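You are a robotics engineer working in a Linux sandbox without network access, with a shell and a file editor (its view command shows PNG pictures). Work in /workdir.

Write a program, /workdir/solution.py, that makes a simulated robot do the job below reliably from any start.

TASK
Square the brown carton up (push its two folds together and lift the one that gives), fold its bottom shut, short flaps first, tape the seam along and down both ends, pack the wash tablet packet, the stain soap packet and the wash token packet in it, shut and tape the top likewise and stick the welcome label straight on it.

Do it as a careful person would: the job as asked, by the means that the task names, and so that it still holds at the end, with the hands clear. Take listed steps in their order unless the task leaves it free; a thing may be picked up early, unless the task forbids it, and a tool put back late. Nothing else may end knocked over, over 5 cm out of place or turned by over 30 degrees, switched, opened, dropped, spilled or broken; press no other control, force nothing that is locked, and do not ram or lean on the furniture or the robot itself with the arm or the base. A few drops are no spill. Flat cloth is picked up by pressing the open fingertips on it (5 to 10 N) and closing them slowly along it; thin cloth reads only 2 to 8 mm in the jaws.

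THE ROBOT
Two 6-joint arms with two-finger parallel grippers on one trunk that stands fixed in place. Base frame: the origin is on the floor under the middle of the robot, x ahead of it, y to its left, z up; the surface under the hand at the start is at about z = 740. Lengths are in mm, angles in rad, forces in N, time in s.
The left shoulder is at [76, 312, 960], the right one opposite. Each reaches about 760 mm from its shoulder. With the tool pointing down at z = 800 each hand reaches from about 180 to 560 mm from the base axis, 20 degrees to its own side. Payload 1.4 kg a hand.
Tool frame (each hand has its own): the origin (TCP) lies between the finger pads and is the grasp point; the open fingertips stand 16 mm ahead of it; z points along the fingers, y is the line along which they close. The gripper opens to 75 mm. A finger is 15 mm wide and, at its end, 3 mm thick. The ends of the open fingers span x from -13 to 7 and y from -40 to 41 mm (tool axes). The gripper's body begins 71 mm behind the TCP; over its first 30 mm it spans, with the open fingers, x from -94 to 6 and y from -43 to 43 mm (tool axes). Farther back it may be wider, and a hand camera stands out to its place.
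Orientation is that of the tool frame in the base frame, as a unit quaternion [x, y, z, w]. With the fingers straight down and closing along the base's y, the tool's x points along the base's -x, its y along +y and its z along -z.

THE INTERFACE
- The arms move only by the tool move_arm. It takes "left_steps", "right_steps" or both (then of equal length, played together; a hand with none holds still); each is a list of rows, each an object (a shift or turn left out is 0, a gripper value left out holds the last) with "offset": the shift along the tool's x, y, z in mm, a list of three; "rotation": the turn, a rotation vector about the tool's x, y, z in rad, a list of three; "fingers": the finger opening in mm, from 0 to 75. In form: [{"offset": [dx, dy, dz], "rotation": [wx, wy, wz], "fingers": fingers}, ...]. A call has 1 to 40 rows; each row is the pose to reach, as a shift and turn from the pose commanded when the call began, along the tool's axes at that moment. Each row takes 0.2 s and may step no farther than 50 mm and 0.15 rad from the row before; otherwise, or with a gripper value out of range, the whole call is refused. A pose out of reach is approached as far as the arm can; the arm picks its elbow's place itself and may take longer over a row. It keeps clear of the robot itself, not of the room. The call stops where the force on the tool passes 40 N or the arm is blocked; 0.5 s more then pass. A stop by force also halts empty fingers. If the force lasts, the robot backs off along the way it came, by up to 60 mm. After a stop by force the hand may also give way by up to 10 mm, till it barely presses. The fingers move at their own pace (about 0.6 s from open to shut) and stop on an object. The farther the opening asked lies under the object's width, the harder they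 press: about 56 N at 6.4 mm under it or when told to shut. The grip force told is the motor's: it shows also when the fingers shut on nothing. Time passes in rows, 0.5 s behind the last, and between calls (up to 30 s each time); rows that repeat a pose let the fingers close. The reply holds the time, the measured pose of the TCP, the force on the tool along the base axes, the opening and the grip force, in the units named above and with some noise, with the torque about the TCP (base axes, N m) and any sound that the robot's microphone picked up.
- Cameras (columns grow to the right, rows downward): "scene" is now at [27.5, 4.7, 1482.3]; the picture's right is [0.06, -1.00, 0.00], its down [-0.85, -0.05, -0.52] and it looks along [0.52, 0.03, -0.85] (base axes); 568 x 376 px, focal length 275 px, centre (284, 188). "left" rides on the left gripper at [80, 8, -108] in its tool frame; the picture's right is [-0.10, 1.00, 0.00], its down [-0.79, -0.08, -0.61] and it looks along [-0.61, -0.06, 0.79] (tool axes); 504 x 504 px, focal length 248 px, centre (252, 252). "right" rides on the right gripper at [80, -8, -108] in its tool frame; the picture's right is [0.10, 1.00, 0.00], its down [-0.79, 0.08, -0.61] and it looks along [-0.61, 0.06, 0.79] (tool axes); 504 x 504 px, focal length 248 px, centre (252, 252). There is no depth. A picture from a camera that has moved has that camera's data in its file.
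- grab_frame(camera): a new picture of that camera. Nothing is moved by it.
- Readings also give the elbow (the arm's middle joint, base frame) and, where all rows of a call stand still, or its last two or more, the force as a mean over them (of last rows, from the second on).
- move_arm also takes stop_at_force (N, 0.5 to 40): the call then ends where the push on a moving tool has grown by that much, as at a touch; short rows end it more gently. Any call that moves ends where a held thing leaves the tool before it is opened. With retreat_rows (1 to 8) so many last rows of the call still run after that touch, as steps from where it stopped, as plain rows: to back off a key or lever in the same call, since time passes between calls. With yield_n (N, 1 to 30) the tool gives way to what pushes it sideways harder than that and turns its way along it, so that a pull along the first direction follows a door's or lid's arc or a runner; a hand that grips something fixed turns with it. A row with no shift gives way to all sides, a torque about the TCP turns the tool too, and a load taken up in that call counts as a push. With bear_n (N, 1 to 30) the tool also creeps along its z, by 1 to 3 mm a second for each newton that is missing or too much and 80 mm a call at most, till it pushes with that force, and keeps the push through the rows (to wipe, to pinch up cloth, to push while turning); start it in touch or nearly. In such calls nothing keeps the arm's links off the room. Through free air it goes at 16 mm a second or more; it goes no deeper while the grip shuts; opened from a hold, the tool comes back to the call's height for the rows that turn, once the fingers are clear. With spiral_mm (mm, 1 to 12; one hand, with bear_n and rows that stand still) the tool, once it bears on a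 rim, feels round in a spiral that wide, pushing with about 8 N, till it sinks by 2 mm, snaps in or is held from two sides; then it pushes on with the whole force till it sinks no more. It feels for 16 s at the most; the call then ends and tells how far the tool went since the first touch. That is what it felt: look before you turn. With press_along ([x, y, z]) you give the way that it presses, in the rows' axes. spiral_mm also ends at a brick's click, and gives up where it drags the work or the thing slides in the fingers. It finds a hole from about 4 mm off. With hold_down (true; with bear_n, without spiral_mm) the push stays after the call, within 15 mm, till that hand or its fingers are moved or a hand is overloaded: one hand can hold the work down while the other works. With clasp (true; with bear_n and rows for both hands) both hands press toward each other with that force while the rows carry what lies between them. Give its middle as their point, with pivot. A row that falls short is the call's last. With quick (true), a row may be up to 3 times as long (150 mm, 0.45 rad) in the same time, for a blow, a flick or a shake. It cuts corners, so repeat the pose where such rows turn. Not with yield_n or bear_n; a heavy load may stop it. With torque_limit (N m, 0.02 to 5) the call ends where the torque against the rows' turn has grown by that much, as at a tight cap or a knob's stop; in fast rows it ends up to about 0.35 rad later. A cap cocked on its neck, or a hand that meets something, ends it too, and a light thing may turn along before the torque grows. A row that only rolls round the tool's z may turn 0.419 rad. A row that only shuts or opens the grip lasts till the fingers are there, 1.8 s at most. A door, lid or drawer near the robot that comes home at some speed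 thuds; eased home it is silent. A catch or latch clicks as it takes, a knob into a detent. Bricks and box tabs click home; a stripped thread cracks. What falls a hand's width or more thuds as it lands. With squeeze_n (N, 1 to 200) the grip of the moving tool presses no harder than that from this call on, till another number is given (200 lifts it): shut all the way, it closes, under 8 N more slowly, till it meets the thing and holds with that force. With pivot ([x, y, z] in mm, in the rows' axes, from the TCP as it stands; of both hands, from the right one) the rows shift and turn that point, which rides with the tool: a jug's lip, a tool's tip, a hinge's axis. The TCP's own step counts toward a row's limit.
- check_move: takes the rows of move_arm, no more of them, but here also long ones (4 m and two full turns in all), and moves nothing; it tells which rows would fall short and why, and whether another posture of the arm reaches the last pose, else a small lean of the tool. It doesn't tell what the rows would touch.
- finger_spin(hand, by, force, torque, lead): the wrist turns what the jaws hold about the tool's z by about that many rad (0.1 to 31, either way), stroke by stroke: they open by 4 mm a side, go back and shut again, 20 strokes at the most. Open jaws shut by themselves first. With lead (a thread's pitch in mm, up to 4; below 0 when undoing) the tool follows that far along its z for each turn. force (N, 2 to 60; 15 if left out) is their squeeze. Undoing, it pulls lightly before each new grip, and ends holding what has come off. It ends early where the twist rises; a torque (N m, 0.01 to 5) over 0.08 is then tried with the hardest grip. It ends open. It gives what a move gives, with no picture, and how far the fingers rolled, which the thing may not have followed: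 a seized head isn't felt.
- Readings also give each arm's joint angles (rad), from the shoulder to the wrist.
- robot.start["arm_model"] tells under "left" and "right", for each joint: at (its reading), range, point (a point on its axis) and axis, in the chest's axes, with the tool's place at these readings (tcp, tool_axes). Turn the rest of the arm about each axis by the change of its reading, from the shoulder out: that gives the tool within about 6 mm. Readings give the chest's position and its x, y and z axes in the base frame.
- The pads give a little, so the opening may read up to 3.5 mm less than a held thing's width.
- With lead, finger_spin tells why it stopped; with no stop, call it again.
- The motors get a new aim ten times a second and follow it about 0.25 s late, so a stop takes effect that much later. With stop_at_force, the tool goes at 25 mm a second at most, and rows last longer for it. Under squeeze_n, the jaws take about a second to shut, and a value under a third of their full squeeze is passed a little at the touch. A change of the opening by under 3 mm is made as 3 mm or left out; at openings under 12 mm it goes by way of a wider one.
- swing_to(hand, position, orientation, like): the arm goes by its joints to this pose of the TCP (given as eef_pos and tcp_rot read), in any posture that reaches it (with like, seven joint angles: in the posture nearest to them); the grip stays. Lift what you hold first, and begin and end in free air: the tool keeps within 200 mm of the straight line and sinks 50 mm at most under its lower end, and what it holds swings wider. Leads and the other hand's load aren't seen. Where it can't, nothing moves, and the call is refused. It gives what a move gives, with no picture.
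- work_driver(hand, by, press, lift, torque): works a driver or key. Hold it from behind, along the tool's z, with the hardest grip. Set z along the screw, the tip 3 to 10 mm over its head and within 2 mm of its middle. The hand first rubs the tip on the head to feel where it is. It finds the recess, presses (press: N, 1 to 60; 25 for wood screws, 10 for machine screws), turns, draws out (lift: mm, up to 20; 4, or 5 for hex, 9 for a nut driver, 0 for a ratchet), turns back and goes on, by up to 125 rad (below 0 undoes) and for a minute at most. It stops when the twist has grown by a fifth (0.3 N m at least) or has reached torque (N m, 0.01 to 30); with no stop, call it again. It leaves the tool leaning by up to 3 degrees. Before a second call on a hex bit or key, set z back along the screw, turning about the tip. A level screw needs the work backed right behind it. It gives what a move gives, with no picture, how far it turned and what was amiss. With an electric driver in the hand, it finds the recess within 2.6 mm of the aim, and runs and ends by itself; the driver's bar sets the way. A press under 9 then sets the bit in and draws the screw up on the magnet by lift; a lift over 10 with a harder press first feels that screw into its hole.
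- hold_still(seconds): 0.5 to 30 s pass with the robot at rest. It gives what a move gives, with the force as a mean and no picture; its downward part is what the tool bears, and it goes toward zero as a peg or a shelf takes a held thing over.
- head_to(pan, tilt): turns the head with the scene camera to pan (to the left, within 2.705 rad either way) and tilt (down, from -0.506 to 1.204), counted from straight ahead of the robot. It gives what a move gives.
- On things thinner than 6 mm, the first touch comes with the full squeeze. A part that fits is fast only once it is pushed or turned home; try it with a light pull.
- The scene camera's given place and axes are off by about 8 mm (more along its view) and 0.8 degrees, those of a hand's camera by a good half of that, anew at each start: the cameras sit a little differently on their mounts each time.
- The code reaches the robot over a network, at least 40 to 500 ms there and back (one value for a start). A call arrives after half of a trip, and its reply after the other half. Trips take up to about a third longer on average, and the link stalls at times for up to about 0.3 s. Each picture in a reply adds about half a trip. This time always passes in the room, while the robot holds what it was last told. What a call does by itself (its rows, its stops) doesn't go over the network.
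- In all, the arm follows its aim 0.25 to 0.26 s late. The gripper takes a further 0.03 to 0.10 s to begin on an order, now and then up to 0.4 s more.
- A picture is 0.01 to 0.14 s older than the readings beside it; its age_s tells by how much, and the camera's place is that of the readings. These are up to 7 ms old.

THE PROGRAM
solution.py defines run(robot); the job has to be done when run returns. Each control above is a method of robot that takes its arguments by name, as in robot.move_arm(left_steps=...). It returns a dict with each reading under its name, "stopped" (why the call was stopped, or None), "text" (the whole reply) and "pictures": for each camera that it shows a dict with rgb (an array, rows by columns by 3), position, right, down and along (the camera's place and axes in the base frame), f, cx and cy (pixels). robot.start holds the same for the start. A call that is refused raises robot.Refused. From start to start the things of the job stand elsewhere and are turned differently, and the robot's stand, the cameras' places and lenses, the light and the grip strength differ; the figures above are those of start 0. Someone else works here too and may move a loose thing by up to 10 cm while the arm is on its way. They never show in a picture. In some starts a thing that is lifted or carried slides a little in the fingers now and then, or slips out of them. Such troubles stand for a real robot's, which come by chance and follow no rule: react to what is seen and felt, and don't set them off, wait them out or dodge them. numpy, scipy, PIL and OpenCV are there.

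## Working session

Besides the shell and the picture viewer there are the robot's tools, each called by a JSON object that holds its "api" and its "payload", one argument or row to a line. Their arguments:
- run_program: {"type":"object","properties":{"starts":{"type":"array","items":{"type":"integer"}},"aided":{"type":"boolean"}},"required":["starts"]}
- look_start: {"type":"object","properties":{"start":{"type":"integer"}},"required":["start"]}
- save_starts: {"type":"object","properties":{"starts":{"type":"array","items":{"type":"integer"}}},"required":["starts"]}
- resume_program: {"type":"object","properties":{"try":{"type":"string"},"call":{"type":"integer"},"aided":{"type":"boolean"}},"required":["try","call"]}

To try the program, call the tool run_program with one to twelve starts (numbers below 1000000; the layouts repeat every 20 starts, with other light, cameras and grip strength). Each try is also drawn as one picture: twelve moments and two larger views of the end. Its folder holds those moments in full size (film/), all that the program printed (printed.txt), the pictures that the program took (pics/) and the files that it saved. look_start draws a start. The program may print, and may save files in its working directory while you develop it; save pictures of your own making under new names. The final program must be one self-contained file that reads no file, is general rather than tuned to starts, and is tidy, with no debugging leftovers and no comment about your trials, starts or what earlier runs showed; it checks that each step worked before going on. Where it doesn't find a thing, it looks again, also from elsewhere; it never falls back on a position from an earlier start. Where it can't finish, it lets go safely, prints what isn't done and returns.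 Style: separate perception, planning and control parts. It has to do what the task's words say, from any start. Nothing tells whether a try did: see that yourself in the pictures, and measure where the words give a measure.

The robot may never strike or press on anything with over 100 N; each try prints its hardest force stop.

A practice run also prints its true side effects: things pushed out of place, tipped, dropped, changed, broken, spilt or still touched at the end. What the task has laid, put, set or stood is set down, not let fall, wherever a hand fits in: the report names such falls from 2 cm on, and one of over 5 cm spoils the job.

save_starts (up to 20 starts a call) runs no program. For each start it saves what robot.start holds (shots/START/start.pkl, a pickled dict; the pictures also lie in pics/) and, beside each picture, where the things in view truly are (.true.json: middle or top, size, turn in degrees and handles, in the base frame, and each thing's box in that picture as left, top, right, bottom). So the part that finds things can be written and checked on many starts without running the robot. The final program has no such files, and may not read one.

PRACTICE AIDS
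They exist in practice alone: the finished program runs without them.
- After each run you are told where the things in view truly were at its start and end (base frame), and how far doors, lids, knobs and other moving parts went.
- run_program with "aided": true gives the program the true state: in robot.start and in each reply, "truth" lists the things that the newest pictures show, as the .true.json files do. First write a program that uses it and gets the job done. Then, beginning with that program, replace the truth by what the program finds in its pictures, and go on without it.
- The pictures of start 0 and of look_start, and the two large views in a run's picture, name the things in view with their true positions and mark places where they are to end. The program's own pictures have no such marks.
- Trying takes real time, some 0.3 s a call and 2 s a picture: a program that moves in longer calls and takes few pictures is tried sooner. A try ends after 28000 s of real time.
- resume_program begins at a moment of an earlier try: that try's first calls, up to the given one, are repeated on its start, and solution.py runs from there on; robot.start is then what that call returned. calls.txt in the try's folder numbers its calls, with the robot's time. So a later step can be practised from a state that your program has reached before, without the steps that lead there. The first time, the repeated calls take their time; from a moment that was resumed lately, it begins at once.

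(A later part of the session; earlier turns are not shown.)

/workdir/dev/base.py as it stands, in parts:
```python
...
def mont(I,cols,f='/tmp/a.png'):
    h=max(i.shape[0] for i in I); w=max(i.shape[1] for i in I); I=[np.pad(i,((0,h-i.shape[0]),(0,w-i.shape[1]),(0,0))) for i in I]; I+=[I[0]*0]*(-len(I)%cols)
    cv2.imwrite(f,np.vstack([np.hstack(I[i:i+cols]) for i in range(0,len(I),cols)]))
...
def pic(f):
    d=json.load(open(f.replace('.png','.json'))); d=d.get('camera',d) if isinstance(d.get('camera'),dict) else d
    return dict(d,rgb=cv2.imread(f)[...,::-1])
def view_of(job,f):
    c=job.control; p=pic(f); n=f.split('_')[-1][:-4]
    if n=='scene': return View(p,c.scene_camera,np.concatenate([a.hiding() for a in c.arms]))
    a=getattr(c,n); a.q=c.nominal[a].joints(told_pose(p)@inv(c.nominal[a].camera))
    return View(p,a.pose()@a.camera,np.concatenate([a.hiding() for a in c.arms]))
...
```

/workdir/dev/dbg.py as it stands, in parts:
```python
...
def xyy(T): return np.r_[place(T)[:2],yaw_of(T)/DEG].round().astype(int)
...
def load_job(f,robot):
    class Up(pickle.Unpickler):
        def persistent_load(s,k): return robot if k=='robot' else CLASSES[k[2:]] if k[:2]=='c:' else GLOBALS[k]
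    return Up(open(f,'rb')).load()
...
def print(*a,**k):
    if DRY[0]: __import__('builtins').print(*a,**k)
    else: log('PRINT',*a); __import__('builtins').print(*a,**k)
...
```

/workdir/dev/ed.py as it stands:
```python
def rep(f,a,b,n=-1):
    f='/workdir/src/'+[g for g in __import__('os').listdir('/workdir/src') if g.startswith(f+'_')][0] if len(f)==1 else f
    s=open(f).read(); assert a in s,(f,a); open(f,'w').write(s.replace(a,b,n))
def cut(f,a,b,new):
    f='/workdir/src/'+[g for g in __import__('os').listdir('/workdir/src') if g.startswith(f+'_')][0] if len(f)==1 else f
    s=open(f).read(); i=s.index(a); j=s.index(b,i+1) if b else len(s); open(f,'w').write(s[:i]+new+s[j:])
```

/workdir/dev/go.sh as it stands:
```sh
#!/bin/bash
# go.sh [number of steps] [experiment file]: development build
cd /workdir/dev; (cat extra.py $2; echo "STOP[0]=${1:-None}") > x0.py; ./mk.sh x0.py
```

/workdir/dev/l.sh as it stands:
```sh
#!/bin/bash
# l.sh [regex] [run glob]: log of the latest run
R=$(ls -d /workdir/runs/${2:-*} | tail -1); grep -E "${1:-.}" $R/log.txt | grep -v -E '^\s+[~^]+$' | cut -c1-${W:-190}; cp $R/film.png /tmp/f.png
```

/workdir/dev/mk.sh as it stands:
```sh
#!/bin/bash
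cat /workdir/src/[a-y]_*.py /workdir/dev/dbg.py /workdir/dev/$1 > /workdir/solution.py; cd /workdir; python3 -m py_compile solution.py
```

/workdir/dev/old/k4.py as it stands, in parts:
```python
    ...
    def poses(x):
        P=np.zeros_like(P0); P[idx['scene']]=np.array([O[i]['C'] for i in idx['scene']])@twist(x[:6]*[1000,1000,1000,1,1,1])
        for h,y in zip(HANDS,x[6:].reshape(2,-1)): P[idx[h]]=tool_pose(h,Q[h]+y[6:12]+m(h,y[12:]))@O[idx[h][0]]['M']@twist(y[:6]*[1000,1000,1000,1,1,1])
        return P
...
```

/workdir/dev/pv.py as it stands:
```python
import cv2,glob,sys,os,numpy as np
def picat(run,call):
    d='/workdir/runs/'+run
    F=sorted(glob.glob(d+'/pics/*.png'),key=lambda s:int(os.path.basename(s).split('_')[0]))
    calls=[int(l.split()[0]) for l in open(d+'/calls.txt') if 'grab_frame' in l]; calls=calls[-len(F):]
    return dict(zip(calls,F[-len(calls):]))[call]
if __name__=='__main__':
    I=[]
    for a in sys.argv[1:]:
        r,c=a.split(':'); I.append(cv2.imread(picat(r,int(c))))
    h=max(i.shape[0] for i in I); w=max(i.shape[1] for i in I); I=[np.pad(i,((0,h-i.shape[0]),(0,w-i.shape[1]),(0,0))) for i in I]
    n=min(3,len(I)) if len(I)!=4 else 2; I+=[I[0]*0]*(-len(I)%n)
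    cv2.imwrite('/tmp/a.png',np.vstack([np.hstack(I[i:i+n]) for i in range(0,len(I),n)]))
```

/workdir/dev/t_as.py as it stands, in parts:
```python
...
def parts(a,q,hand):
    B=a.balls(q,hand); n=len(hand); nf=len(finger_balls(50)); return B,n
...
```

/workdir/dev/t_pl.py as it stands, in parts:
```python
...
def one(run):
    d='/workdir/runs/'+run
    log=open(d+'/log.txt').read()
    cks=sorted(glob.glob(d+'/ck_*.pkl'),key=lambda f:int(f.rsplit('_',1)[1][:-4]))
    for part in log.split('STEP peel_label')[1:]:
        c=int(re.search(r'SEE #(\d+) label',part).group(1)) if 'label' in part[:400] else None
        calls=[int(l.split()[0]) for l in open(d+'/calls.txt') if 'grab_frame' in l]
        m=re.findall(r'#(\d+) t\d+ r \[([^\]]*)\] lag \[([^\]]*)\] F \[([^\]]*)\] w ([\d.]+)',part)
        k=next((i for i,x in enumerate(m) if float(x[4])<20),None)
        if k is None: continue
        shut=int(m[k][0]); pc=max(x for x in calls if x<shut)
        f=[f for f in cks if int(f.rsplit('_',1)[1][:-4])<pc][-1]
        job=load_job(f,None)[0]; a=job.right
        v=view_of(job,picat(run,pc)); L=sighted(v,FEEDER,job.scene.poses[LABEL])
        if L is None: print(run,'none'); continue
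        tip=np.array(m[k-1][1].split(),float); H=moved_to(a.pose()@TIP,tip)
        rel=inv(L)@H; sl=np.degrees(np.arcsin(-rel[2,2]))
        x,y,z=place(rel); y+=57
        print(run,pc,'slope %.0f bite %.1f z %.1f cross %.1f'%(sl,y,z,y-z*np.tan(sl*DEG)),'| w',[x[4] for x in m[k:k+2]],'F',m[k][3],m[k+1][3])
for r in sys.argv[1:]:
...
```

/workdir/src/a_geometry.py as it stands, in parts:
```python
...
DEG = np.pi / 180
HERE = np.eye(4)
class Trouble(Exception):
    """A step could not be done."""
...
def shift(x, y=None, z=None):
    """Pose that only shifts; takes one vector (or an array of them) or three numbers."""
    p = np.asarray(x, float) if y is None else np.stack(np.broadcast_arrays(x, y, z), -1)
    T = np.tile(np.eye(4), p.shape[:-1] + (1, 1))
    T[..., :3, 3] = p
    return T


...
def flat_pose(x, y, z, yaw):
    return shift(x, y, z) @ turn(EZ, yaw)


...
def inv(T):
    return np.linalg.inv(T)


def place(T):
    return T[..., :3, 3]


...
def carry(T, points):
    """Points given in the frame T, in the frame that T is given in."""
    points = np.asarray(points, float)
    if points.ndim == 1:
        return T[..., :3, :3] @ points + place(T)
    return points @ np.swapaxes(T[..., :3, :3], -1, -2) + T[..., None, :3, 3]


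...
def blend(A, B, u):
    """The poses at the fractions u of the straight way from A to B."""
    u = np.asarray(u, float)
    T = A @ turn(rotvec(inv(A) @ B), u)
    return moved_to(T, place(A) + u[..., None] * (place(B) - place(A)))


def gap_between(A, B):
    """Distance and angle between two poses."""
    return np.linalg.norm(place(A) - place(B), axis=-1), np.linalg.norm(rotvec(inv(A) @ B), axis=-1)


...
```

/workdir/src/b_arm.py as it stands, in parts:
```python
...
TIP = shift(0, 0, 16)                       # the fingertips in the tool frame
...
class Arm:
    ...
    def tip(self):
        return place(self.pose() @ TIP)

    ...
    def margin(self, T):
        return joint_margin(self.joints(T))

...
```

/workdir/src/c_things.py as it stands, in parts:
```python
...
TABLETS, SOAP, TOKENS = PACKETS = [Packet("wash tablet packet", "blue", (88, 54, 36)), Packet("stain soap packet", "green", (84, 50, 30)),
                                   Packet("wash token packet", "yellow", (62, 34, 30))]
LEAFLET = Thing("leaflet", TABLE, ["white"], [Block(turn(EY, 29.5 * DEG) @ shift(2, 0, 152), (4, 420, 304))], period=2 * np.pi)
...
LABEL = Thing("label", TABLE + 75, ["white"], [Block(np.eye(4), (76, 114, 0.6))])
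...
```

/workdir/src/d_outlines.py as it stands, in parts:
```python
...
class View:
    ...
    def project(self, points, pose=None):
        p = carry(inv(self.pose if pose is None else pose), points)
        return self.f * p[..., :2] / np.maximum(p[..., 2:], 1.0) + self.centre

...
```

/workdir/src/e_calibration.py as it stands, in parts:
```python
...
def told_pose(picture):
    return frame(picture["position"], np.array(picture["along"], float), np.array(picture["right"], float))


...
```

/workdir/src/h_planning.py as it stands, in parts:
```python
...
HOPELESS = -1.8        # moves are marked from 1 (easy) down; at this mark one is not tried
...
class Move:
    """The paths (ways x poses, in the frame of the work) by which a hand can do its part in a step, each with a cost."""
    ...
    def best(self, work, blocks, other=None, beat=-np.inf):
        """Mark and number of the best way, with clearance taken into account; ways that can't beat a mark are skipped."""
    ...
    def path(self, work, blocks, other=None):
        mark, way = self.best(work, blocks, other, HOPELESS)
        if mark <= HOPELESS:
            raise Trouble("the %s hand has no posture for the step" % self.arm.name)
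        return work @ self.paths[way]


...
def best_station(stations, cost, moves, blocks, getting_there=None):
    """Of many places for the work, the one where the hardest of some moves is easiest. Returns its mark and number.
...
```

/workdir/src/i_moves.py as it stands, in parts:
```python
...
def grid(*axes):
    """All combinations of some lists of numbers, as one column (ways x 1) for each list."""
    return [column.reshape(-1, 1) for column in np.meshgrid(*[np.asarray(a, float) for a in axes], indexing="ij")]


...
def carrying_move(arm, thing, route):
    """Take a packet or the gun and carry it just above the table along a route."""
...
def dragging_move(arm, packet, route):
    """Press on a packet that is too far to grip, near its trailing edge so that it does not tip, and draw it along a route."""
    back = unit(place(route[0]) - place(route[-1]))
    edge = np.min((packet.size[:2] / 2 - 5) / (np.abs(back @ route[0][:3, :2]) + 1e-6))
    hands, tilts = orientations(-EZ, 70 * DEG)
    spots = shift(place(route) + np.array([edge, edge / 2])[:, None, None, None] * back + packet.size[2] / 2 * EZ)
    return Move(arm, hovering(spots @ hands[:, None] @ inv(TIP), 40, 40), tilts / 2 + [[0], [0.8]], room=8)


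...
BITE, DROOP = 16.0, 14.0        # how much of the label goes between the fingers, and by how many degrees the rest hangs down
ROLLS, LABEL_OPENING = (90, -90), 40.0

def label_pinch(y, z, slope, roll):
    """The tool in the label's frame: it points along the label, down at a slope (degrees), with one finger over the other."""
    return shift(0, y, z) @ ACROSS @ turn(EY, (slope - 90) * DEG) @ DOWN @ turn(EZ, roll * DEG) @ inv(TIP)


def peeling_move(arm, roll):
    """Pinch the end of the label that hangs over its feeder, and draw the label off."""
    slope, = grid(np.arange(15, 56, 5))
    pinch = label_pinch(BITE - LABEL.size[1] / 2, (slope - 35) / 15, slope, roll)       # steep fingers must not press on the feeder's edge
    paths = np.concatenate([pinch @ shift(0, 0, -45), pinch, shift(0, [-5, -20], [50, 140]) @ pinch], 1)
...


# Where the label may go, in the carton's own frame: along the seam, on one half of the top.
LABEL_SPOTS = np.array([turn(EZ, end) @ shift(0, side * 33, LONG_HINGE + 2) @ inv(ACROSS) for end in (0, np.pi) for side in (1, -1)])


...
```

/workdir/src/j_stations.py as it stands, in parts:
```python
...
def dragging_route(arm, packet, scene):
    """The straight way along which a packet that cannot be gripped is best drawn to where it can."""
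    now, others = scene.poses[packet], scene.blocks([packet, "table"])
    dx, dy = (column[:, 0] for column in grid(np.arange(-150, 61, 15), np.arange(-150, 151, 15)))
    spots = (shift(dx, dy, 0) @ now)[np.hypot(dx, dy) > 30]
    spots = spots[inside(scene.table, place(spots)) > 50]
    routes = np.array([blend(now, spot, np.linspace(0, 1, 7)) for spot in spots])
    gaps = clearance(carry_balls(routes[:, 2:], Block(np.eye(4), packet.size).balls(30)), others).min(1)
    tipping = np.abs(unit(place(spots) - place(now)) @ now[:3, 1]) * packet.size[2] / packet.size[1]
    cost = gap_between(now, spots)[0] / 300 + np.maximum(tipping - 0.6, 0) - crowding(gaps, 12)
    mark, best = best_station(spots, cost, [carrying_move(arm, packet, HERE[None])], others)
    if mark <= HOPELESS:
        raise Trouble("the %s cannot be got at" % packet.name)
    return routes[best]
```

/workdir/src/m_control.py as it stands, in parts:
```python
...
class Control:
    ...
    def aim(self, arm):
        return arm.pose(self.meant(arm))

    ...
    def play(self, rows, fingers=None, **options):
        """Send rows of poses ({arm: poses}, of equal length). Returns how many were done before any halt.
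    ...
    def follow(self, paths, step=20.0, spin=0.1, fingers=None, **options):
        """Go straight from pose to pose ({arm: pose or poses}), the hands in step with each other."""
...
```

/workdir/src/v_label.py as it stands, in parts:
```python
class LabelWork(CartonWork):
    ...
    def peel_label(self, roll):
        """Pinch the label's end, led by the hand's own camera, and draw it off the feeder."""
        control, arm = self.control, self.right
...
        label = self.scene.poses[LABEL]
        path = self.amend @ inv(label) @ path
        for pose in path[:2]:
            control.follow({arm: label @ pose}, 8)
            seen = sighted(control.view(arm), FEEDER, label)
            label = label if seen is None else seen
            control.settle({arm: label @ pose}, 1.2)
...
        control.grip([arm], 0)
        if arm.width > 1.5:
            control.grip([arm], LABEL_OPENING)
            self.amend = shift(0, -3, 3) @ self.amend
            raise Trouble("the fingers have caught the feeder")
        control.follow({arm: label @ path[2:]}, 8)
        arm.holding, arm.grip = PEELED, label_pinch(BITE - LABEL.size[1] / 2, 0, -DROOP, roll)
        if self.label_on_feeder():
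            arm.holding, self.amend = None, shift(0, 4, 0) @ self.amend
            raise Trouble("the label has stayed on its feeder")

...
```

```bash
cd /workdir/dev; python3 - <<'E'
s=open('t_pl.py').read()
s=s.replace("""        print(run,pc,""","""        k2=max(i for i in range(k,min(k+3,len(m))) if float(m[i][4])<10 and abs(float(m[i][1].split()[2])-tip[2])<30)
        r2=carry(inv(L),np.array(m[k2][1].split(),float))+[0,57,0]
        print(run,pc,'slope %.0f bite %.1f z %.1f -> %.1f %.1f hinge %.1f'%(sl,y,z,r2[1],r2[2],r2[1]+r2[2]/np.tan(sl*DEG)),'w',m[k2][4],'F',m[k2][3]); continue
        print(run,pc,""")
open('t_pl2.py','w').write(s)
E
python3 t_pl2.py $(cd ../runs; ls -d 10[5678]_start*) 2>&1 | grep -v -E "^ *#|ERR|none" | cut -c1-150
```

```text
105_start23 829 slope 50 bite 17.7 z -5.4 -> 27.8 11.6 hinge 37.6 w 0.4 F -10   1  11
105_start24 823 slope 25 bite 16.7 z -2.0 -> 19.9 6.0 hinge 32.8 w 0.3 F -5  2  4
105_start39 761 slope 20 bite 17.7 z -1.4 -> 19.5 4.6 hinge 31.9 w 0.4 F -1  0  1
105_start42 877 slope 30 bite 17.6 z -1.0 -> 19.6 8.0 hinge 33.6 w 0.2 F  0  0 -1
106_start25 914 slope 50 bite 14.2 z -7.4 -> 30.2 11.6 hinge 40.0 w 0.3 F -5 -2  8
106_start26 784 slope 25 bite 17.1 z -0.9 -> 19.5 6.1 hinge 32.6 w 0.3 F 2 0 2
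106_start27 744 slope 20 bite 17.0 z -2.2 -> 20.9 5.8 hinge 37.1 w 0.4 F -1  1  1
106_start28 795 slope 20 bite 16.5 z -1.5 -> 18.5 5.5 hinge 34.0 w 0.2 F 0 0 2
106_start29 764 slope 20 bite 16.9 z -2.6 -> 17.9 5.4 hinge 33.0 w 0.2 F -1  0  0
106_start30 834 slope 24 bite 15.9 z -3.0 -> 19.9 7.0 hinge 35.4 w 0.3 F -2 -2  1
107_start31 822 slope 55 bite 16.4 z -7.4 -> 17.6 1.6 hinge 18.7 w 8.6 F -12  -3  13
107_start31 845 slope 55 bite 10.0 z -8.4 -> 12.9 -0.4 hinge 12.7 w 8.3 F -9 -2 11
107_start31 868 slope 55 bite 4.6 z -6.6 -> 5.6 -6.6 hinge 0.9 w 0.0 F -1  0  0
107_start31 893 slope 55 bite 9.9 z -6.5 -> 9.9 -2.5 hinge 8.1 w 5.8 F -10  -3   8
107_start32 931 slope 25 bite 17.0 z -0.7 -> 20.1 9.3 hinge 40.0 w 0.1 F -4  0  3
107_start33 770 slope 20 bite 16.2 z -2.1 -> 17.1 4.9 hinge 30.7 w 0.4 F -3  0  1
107_start34 934 slope 25 bite 17.3 z -3.0 -> 19.3 7.0 hinge 34.3 w 0.4 F -1  0  0
107_start35 830 slope 35 bite 14.5 z -3.0 -> 22.5 10.0 hinge 36.8 w 0.3 F -8  1  6
107_start36 803 slope 50 bite 14.4 z -5.9 -> 18.5 5.1 hinge 22.8 w 5.9 F -8  2 10
107_start36 827 slope 50 bite 10.2 z -6.2 -> 16.1 5.8 hinge 21.0 w 2.8 F -12   2  13
107_start36 849 slope 51 bite 3.8 z -5.8 -> 3.9 -5.8 hinge -0.9 w 0.0 F 0 1 0
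107_start36 909 slope 51 bite 9.0 z -6.0 -> 10.1 -5.0 hinge 6.1 w 0.0 F  1  0 -1
107_start45 826 slope 50 bite 15.8 z -5.9 -> 22.8 5.1 hinge 27.0 w 7.3 F -8 -2 10
107_start45 884 slope 51 bite 12.5 z -4.8 -> 13.5 1.2 hinge 14.4 w 7.0 F -6 -1  7
107_start45 908 slope 51 bite 5.4 z -4.6 -> 8.4 1.4 hinge 9.5 w 3.1 F -4 -2  6
107_start45 930 slope 51 bite -1.5 z -4.9 -> -2.5 -4.9 hinge -6.4 w 0.0 F  1  1 -1
108_start31 804 slope 54 bite 17.2 z 0.4 -> 24.4 17.4 hinge 36.8 w 0.2 F -13  -6  15
108_start34 768 slope 25 bite 16.3 z -2.1 -> 19.3 6.9 hinge 34.2 w 0.4 F -2 -1  1
108_start36 773 slope 50 bite 15.2 z 0.1 -> 19.1 6.1 hinge 24.3 w 5.9 F 0 0 1
108_start45 833 slope 50 bite 17.3 z 0.1 -> 26.3 16.1 hinge 39.6 w 5.9 F 0 0 0
108_start45 888 slope 51 bite 16.1 z -0.6 -> 13.1 1.4 hinge 14.3 w 4.5 F -9 -2  7
108_start45 913 slope 51 bite 15.0 z 5.1 -> 13.0 5.1 hinge 17.1 w 0.0 F 0 0 1
108_start45 937 slope 51 bite 18.1 z 3.3 -> 17.1 3.3 hinge 19.8 w 0.0 F 0 0 0
```

```bash
cd /workdir/dev; python3 - <<'E'
from ed import *
cut('i','def peeling_move','# Where the label may go','''def peeling_move(arm, roll):
    """Get the jaws round the end of the label that hangs over its feeder, lift that end until it lies along them, and draw it off."""
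    slope, = grid(np.arange(15, 56, 5))
    end, free = -LABEL.size[1] / 2, STIFF_END - BITE
    around = label_pinch(end + BITE, -1, slope, roll)
    shut = label_pinch(end + STIFF_END - free * np.cos(slope * DEG), free * np.sin(slope * DEG), slope, roll)
    paths = np.concatenate([around @ shift(0, 0, -45), around, shut, shift(0, [-5, -20], [45, 130]) @ shut], 1)
    return Move(arm, paths, (slope[:, 0] - 15) / 80, LABEL_OPENING, room=8)


''')
rep('i','''ROLLS, LABEL_OPENING''','''STIFF_END = 37.0                # a pinched label bends no nearer to its end than this
ROLLS, LABEL_OPENING''')
rep('v','''        control.follow({arm: [control.aim(arm)] * 5}, fingers={arm: (LABEL_OPENING, 6)}, squeeze_n=200)
''','''        lifting = label @ blend(path[1], path[2], np.linspace(0.2, 1, 5)) @ inv(label @ path[1])
        control.play({arm: lifting @ control.aim(arm)}, {arm: (LABEL_OPENING, 6)}, squeeze_n=200)
        control.follow({arm: label @ path[2]}, 5, fingers={arm: 6})
''')
rep('v','control.follow({arm: label @ path[2:]}, 8)','control.follow({arm: label @ path[3:]}, 8)')
rep('j','''    mark, best = best_station(spots, cost, [carrying_move(arm, packet, HERE[None])], others)
    if mark <= HOPELESS:
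        raise Trouble("the %s cannot be got at" % packet.name)
    return routes[best]
''','''    mark, best = best_station(spots, cost, [carrying_move(arm, packet, HERE[None])], others)
    return routes[best if mark > HOPELESS else np.argmin(cost + gap_between(arm.base, spots)[0] / 100)]
''')
rep('j','is best drawn to where it can."""','is best drawn to where it can, or at least nearer."""')
E
cat > t_dr.py <<'E'
from base import *
j=load_job(glob.glob('/workdir/runs/108_start37/ck_1-*')[0],None)[0]; S=j.scene; a=j.left
S.poses[TABLETS]=flat_pose(540,490,TABLETS.level,-92*DEG); S.poses[TOKENS]=flat_pose(500,394,TOKENS.level,146*DEG)
for x,y,w in ((790,401,92),(797,401,92),(810,380,92),(797,401,0),(780,480,45),(760,200,92),(780,250,30),(820,330,10)):
    S.poses[SOAP]=flat_pose(x,y,SOAP.level,w*DEG); r=dragging_route(a,SOAP,S); m=dragging_move(a,SOAP,r); mk,way=m.best(HERE,j.around(SOAP),None,-9)
    P=m.paths[way]; print(x,y,w,'d%.0f'%np.linalg.norm(np.subtract((x,y,755),(76,312,960))),xyy(r[-1]),'%.2f'%mk,'margin %.2f'%a.margin(P).min(),'tilt %.0f'%np.degrees(np.arccos(-P[0,2,2])),place(P[1]@TIP))
E
python3 t_dr.py
```

```text
790 401 92 d748 [640 371  92] -0.16 margin 0.13 tilt 70 [809.9 405.  770. ]
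797 401 92 d755 [647 371  92] -0.35 margin 0.08 tilt 70 [816.9 405.  770. ]
810 380 92 d765 [660 410  92] -1.31 margin 0.03 tilt 70 [820.1 378.  770. ]
797 401 0 d755 [647 356   0] -1.12 margin 0.09 tilt 70 [815.5 406.5 770. ]
780 480 45 d752 [660 435  45] -1.12 margin 0.09 tilt 70 [799.  487.1 770. ]
760 200 92 d723 [610 185  92] -0.36 margin 0.29 tilt 60 [770. 201. 770.]
780 250 30 d736 [630 205  30] -3.43 margin -0.13 tilt 0 [816.4 260.9 770. ]
820 330 10 d772 [685 465  10] -3.43 margin -0.13 tilt nan [837.3 312.7 770. ]/workdir/dev/t_dr.py:6: RuntimeWarning: invalid value encountered in arccos
  P=m.paths[way]; print(x,y,w,'d%.0f'%np.linalg.norm(np.subtract((x,y,755),(76,312,960))),xyy(r[-1]),'%.2f'%mk,'margin %.2f'%a.margin(P).min(),'tilt %.0f'%np.degrees(np.arccos(-P[0,2,2])),place(P[1]@TIP))
```

```bash
cd /workdir/dev; python3 - <<'E'
from ed import *
rep('i','np.array([edge, edge / 2])[:, None, None, None]','np.array([edge, edge / 2, 0])[:, None, None, None]')
rep('i','tilts / 2 + [[0], [0.8]]','tilts / 2 + [[0], [0.8], [1.1]]')
E
python3 t_dr.py 2>&1 | tail -4; ./go.sh; ls ../runs/108_start34 ../runs/108_start34/film | head -60 | paste -s
```

```text
780 480 45 d752 [660 435  45] -0.96 margin 0.22 tilt 70 [780. 480. 770.]
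760 200 92 d723 [610 185  92] -0.36 margin 0.29 tilt 60 [770. 201. 770.]
780 250 30 d736 [630 205  30] -3.43 margin -0.13 tilt 0 [816.4 260.9 770. ]
820 330 10 d772 [685 465  10] -3.43 margin -0.13 tilt 0 [837.3 312.7 770. ]
../runs/108_start34:	calls.txt	ck_1-find_49.pkl	ck_10-pack_509.pkl	ck_11-fold_612.pkl	ck_12-tape_706.pkl	ck_13-put_724.pkl	ck_14-stick_808.pkl	ck_2-make_93.pkl	ck_3-square_144.pkl	ck_4-stand_164.pkl	ck_5-fold_280.pkl	ck_6-tape_385.pkl	ck_7-turn_426.pkl	ck_8-pack_468.pkl	ck_9-pack_489.pkl	ck_fetch_gun_305.pkl	ck_fetch_gun_624.pkl	ck_fold_long_flap_252.pkl	ck_fold_long_flap_279.pkl	ck_fold_long_flap_581.pkl	ck_fold_long_flap_611.pkl	ck_fold_short_flaps_206.pkl	ck_fold_short_flaps_534.pkl	ck_peel_label_778.pkl	ck_shift_shut_405.pkl	ck_shift_shut_741.pkl	ck_shift_shut_758.pkl	ck_slide_flat_106.pkl	ck_true_up_183.pkl	ck_turn_by_flap_224.pkl	ck_turn_by_flap_445.pkl	ck_turn_by_flap_552.pkl	film	film.png	log.txt	pics	printed.txt	solution.py		../runs/108_start34/film:	00_0s.png	01_211s.png	02_426s.png	03_689s.png	04_765s.png	05_853s.png	06_950s.png	07_1087s.png	08_1110s.png	09_1164s.png	10_1212s.png	11_1303s.png
```

View /workdir/runs/108_start34/film.png

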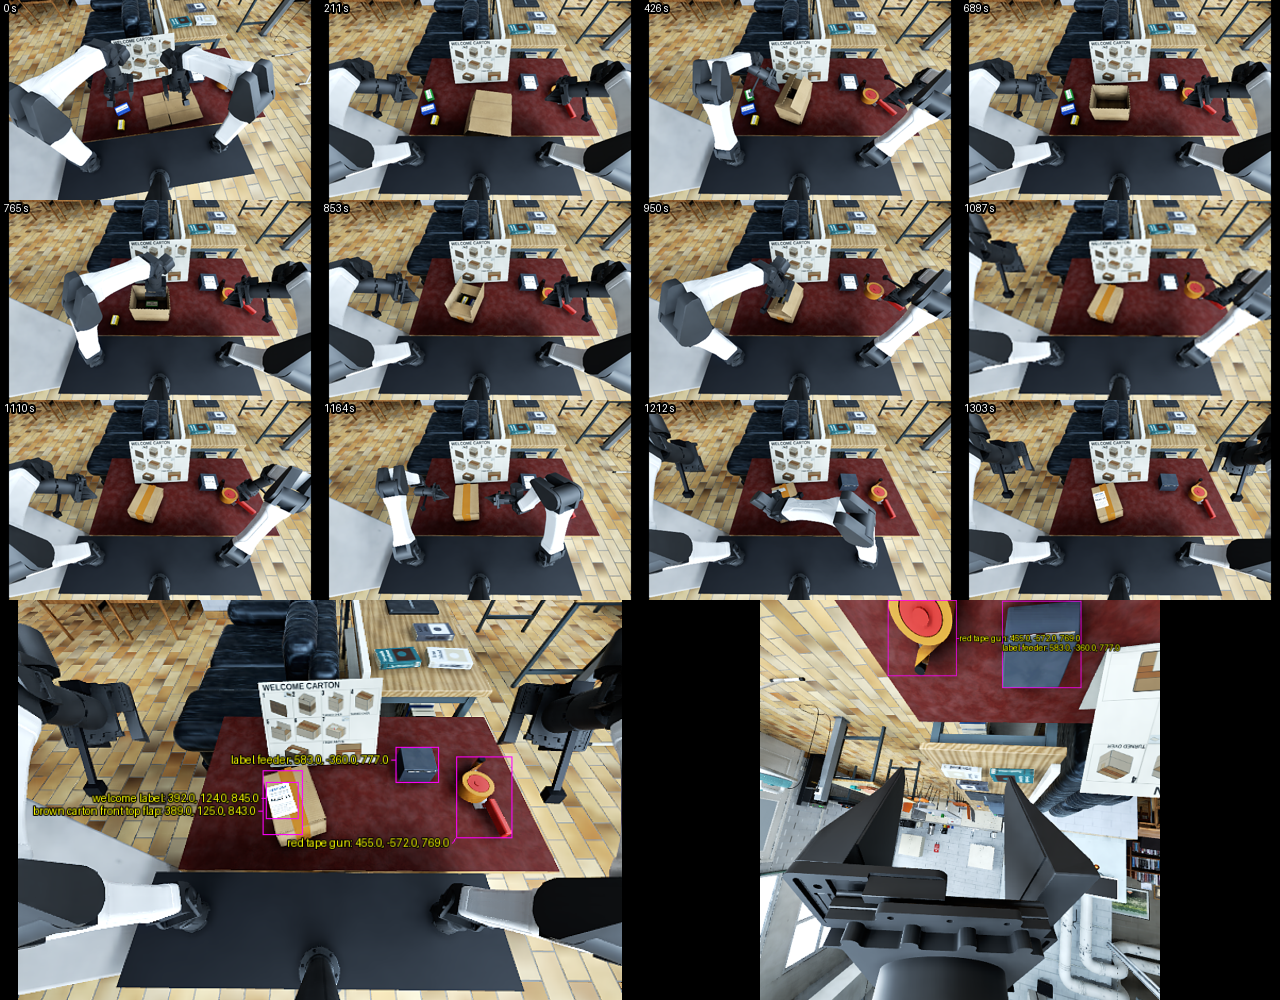

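```bash
cd /workdir/dev; cat > t_lf3.py <<'E'
from base import *
best=[]
for run in ['108_start34','108_start45','108_start31','107_start33']:
    d='/workdir/runs/'+run; j=load_job(glob.glob(d+'/ck_1-*')[0],None)[0]; L=j.scene.poses[LEAFLET]@LEAFLET.parts[0].pose
    C=carry(L,[(0,210,152),(0,-210,152),(0,-210,-152),(0,210,-152)]); P=carry(L,[(-3,y,z) for y in np.linspace(-190,190,7) for z in np.linspace(-140,-60,3)])
    for f in sorted(glob.glob(d+'/pics/*.png')):
        if 'scene' in f: continue
        p=pic(f); T=told_pose(p); q=carry(inv(T),P)
        if (q[:,2]<50).any(): continue
        uv=p['f']*q[:,:2]/q[:,2:]+252
        if (uv>0).all() and (uv<504).all(): best.append((cv2.contourArea(cv2.convexHull(np.float32(uv))),f,j,C))
best.sort(key=lambda b:-b[0]); I=[]
for a,f,j,C in best[:4]:
    v=view_of(j,f); H=cv2.getPerspectiveTransform(np.float32(v.project(C)),np.float32([(0,0),(760,0),(760,550),(0,550)])); I.append(cv2.warpPerspective(v.raw[...,::-1],H,(760,550),flags=cv2.INTER_CUBIC)); print(a,f)
mont(I,2)
E
python3 t_lf3.py
```

```text
28491.905311487084 /workdir/runs/108_start31/pics/790_left.png
26772.511206233525 /workdir/runs/107_start33/pics/081_left.png
25675.12867787671 /workdir/runs/108_start45/pics/808_left.png
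24604.49923801735 /workdir/runs/108_start31/pics/779_left.png
```

View /tmp/a.png

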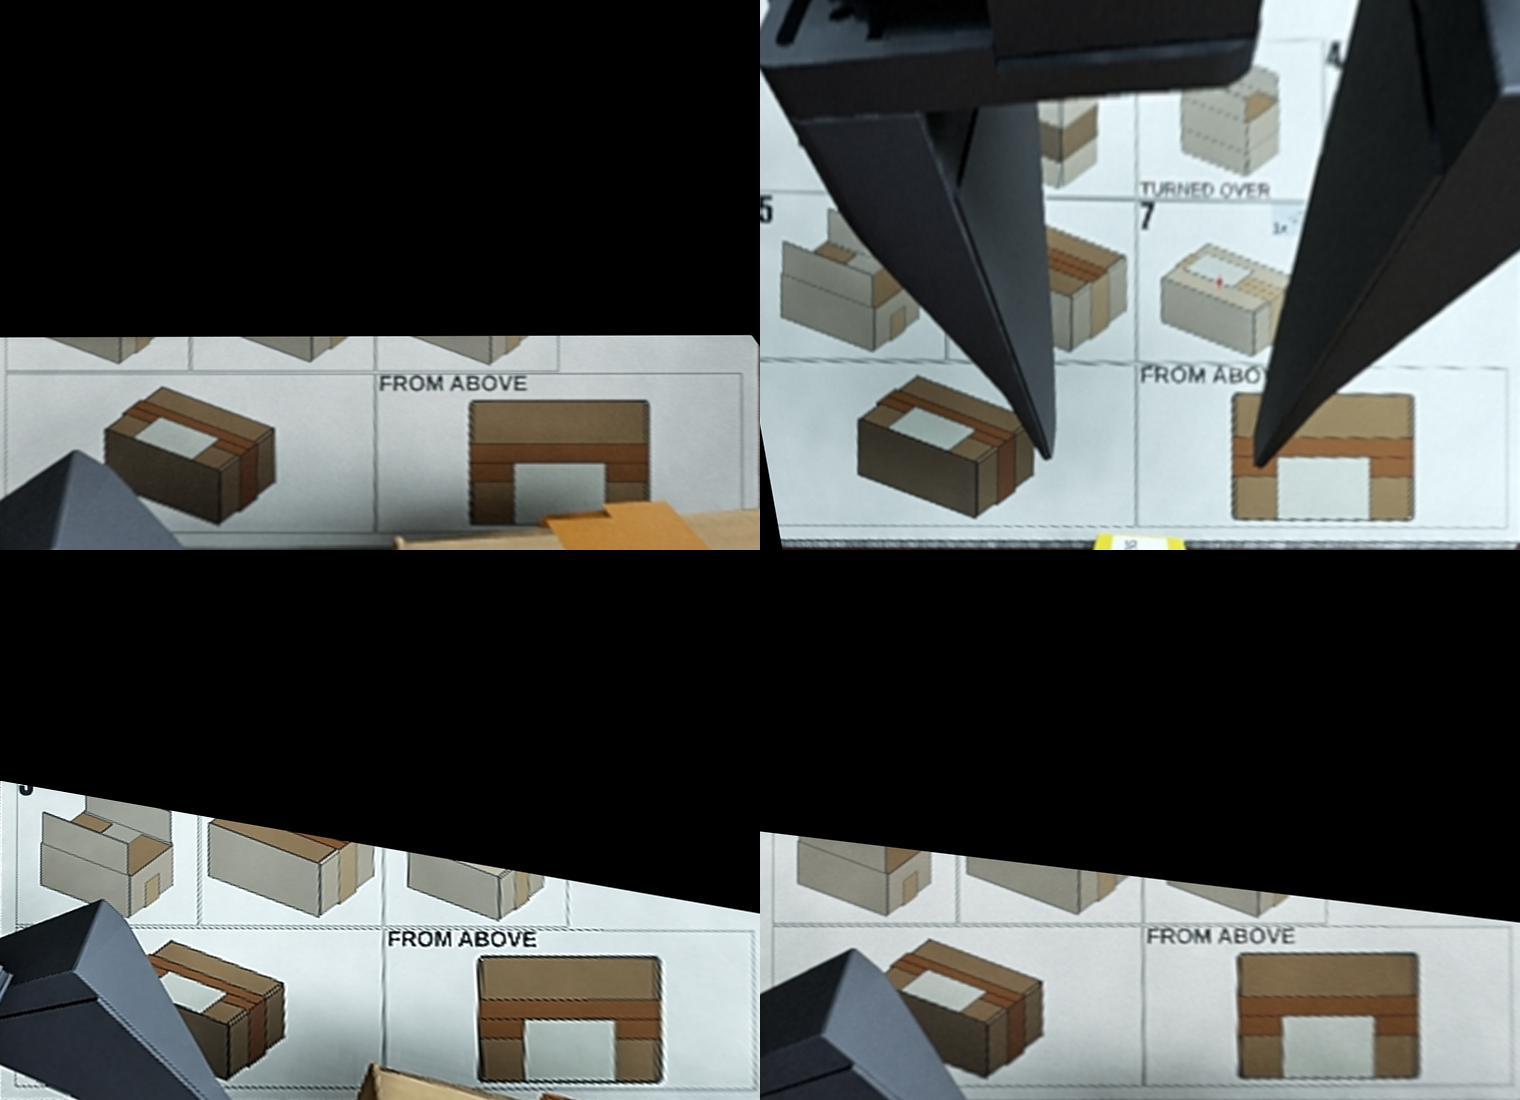

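```bash
cd /workdir; ls; wc -l src/*.py solution.py; cat dev/go.sh; cat dev/d.sh; cat dev/ov.sh; ls runs | tail -12
```

```text
__pycache__
dev
pics
runs
shots
solution.py
src
start0
   147 src/a_geometry.py
   131 src/b_arm.py
   160 src/c_things.py
   181 src/d_outlines.py
    72 src/e_calibration.py
   219 src/f_finders.py
    76 src/g_checks.py
   255 src/h_planning.py
   318 src/i_moves.py
   130 src/j_stations.py
   185 src/m_control.py
    78 src/n_stroke.py
   128 src/p_eyes.py
   124 src/r_job.py
   354 src/s_carton.py
    61 src/t_packets.py
   100 src/u_tape.py
    95 src/v_label.py
    79 src/w_run.py
  3120 solution.py
  6013 total
#!/bin/bash
# go.sh [number of steps] [experiment file]: development build
cd /workdir/dev; (cat extra.py $2; echo "STOP[0]=${1:-None}") > x0.py; ./mk.sh x0.py
#!/bin/bash
# d.sh "steps" starts...: dry runs on two cores
S="$1"; shift; printf '%s\n' "$@" | OMP_NUM_THREADS=1 OPENBLAS_NUM_THREADS=1 xargs -P2 -I{} sh -c "python3 /workdir/dev/p4.py '$S' {} 2>&1 | tail -${N:-8} | paste -s | tr -s ' \t' ' ' | cut -c1-${W:-330}" | sort -k2 -n
#!/bin/bash
# ov.sh run starts...: short overview
R=$1; shift
for s in "$@"; do echo "--- $s"; W=110 ./l.sh "RAISE|HALT .*reach|HALT .*block|FAIL|GRIP|LOST|STEP shift_shut|STEP slide|STEP lift_fold|STEP drag|STEP true_up|==== STEP (turn|stick|tape)" ${R}_start$s | sed 's/STEP //; s/GRIP \[[^]]*\]/G/; s/==== /=/; s/ #[0-9]*//' | paste -s | tr -s ' \t' ' ' | cut -c1-${C:-900}; done
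107_start32
107_start33
107_start34
107_start35
107_start36
107_start37
107_start45
108_start31
108_start34
108_start36
108_start37
108_start45
```

```bash
cd /workdir/dev; ./go.sh; time N=3 W=300 ./d.sh 20 8 10 2>&1 | tail; cat ../src/v_label.py ../src/w_run.py
```

```text
== 8 [500 380 152] [339 360 92] [400 440 145] gun [ 502 -384 -4] [ 470 -475 -124] calls 444
== 10 [540 320 81] [440 380 103] [360 320 60] gun [ 501 -535 -4] [ 470 -550 41] calls 460
class LabelWork(CartonWork):
    """Putting the label on the shut carton."""
    roll = None             # of the right hand about its fingers, from the feeder to the carton
    amend = np.eye(4)       # of the pinch, after the fingers have missed the label or caught its feeder
    label_place = None      # on the carton, once the label has been laid there

    def stick_label(self):
        if self.label_place is None or self.label_on_feeder():
            if not self.right.holding:
                spot, self.roll = labelling_spot(self.arms, self.carton, self.scene)
                for _ in range(5):
                    pose = self.scene.poses[self.carton]
                    if not np.less(gap_between(pose, nearest_like(spot, pose)), (20, 0.1)).all():
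                        self.shift_shut(spot)
                self.peel_label(self.roll)
            self.lay_label(self.roll)
        self.smooth_label()

    def label_spot(self, pose, roll):
        return label_spot(self.arms, pose @ self.carton.middle(), roll, self.around(self.carton))[1]

    def peel_label(self, roll):
        """Pinch the label's end, led by the hand's own camera, and draw it off the feeder."""
        control, arm = self.control, self.right
        path = self.approach(LABEL, lambda pose: self.ways([peeling_move(arm, roll)], pose, LABEL), LABEL_OPENING)[arm]
        label = self.scene.poses[LABEL]
        path = self.amend @ inv(label) @ path
        for pose in path[:2]:
            control.follow({arm: label @ pose}, 8)
            seen = sighted(control.view(arm), FEEDER, label)
            label = label if seen is None else seen
            control.settle({arm: label @ pose}, 1.2)
        lifting = label @ blend(path[1], path[2], np.linspace(0.2, 1, 5)) @ inv(label @ path[1])
        control.play({arm: lifting @ control.aim(arm)}, {arm: (LABEL_OPENING, 6)}, squeeze_n=200)
        control.follow({arm: label @ path[2]}, 5, fingers={arm: 6})
        control.grip([arm], 0)
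        if arm.width > 1.5:
            control.grip([arm], LABEL_OPENING)
            self.amend = shift(0, -3, 3) @ self.amend
            raise Trouble("the fingers have caught the feeder")
        control.follow({arm: label @ path[3:]}, 8)
        arm.holding, arm.grip = PEELED, label_pinch(BITE - LABEL.size[1] / 2, 0, -DROOP, roll)
        if self.label_on_feeder():
            arm.holding, self.amend = None, shift(0, 4, 0) @ self.amend
            raise Trouble("the label has stayed on its feeder")

    def label_on_feeder(self):
        self.eyes.stand_back(rest_pose)
        points = carry(self.scene.poses[LABEL], [(x, y, 0) for x in np.linspace(-30, 30, 7) for y in np.linspace(-20, 50, 8)])
        return colour_share([self.control.view()], points, ["white"]) > 0.5

    def lay_label(self, roll):
        """Lay the label on the carton, and pin it there with the left hand while the right one lets go."""
        carton, control, (left, right) = self.carton, self.control, self.arms
        path = self.approach(carton, lambda pose: self.ways([laying_move(right, roll)], self.label_spot(pose, roll), carton), None)[right]
        spot = self.label_spot(self.scene.poses[carton], roll)
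        pin = pinning_move(left).path(spot, self.around(carton), letting_go(right, path))
        control.settle({right: path[0]})
        right.holding, self.label_place = None, inv(self.scene.poses[carton]) @ spot
        control.follow({right: control.corrected(right, path[1])}, 6)
        control.follow({right: path[2:6]}, 5)
        control.travel(left, pin[0], 0)
        control.follow({left: dabs(left, pin[1:-1], 7)[:-1]}, 14)
        control.follow({right: shift(0, 0, 5) @ path[5]}, 3, fingers={right: (0, 12)})
        control.follow({right: path[6]}, 5)
        control.lift([left], 45)

    def find_label(self):
        """The label's pose on the carton."""
        carton, scene = self.carton, self.scene
        self.eyes.locate(carton)
        spot = scene.poses[carton] @ self.label_place
        found = find(self.eyes.views, PEELED, scene.table, scene.outlines([carton]), spot)
        if found is None or gap_between(found[0], spot)[0] > 60:
            raise Trouble("the label is not on the carton")
        return found[0]

    def smooth_label(self):
        """Press the whole label down, from its middle outward, and see that it lies straight."""
        arm, control = self.left, self.control
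        spots = [(x, y, 0) for x in (0, -26, 26) for y in np.linspace(49, -49, 7)]
        path = dabbing_move(arm, spots).path(self.find_label(), self.around(self.carton), arm.other.balls())
        control.travel(arm, path[0], 0)
        control.follow({arm: np.r_[dabs(arm, path[1:-1], 7), path[-1:]]}, 14)
        askew = wrap(yaw_of(self.find_label()) - yaw_of(self.scene.poses[self.carton]), np.pi / 2)
        if abs(askew) > 8 * DEG:
            print("The label lies %.0f degrees askew." % abs(askew / DEG))


def dabs(arm, poses, force):
    """Commands that press the fingertips down at one pose after the other."""
    above, pressed = shift(0, 0, 12) @ poses, arm.pressing(poses, -force * EZ)
    return np.stack([above, above, pressed, pressed, pressed, above], 1).reshape(-1, 4, 4)


class Job(PacketWork, TapeWork, LabelWork):
    """The steps in their order. Each checks its result and can be begun again after trouble."""

    def steps(self):
        packing = [("pack the " + packet.name, functools.partial(self.pack, packet)) for packet in PACKETS]
        return [("find the things", self.eyes.survey), ("make room", self.make_room),
                ("square the carton up", self.square_up), ("stand the carton up", self.stand_up),
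                ("fold the bottom shut", self.fold_shut), ("tape the bottom", self.tape_seam),
                ("turn the carton over", self.turn_over), *packing,
                ("fold the top shut", self.fold_shut), ("tape the top", self.tape_seam),
                ("put the tape gun back", self.return_gun), ("stick the label on", self.stick_label)]

    def make_room(self):
        self.stations = Stations(self.scene, self.arms, self.carton)
        self.clear_packets()

    def attempt(self, name, step):
        """Do a step, beginning it again after trouble. Returns whether it is done."""
        for again in range(4):
            try:
                if again:
                    self.recover()
                if self.stations and set(self.eyes.review()) & set(PACKETS):
                    self.clear_packets()
                step()
                return True
            except Exception as trouble:
                print("Trouble (%s): %s." % (name, trouble))
        return False

    def let_go(self):
        """Get the hands off the work and put down what they hold, but for the peeled label. Returns what they have lost."""
        control, lost = self.control, []
        for arm in self.arms:
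            if arm.emptied():
                lost.append(arm.holding)
                arm.holding = None
            if clearance(arm.balls(), self.scene.blocks()) < 15:
                control.ease_off(arm, None if arm.holding else {arm: max(arm.width, 20)})
        for arm in self.arms:
            if arm.holding not in (None, PEELED):
                with contextlib.suppress(Trouble):
                    control.travel(arm.other, rest_pose(arm.other))
                self.put_back(arm)
        return lost

    def recover(self):
        """Free the hands and look for the things again."""
        for thing in self.let_go():
            try:
                self.eyes.locate(thing)
            except Trouble:
                if thing is GUN:        # a packet may have fallen into the carton
                    raise
        if self.stations:
            with contextlib.suppress(Trouble):      # a step that may have tipped the carton looks for it in all stances
                pose = self.eyes.locate(self.carton)
                if self.carton.shape[[2, 4]].min() > 45 * DEG and not seam_taped(self.eyes.views, pose @ self.carton.middle()):
                    for arm in self.arms:
                        self.gauge_long_flap(arm)

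    def withdraw(self):
        """Leave the hands empty and clear of everything."""
        for action in (self.let_go, functools.partial(self.eyes.stand_back, rest_pose, OPEN)):
            try:
                action()
            except Exception as trouble:
                print("Trouble (clear the hands): %s." % trouble)


def run(robot):
    job = Job(robot)
    steps = job.steps()
    while steps and job.attempt(*steps[0]):
        del steps[0]
    job.withdraw()
    print("Not done: %s." % ", ".join(name for name, _ in steps) if steps else "Done.")


real	0m32.442s
user	1m0.437s
sys	0m1.340s
```

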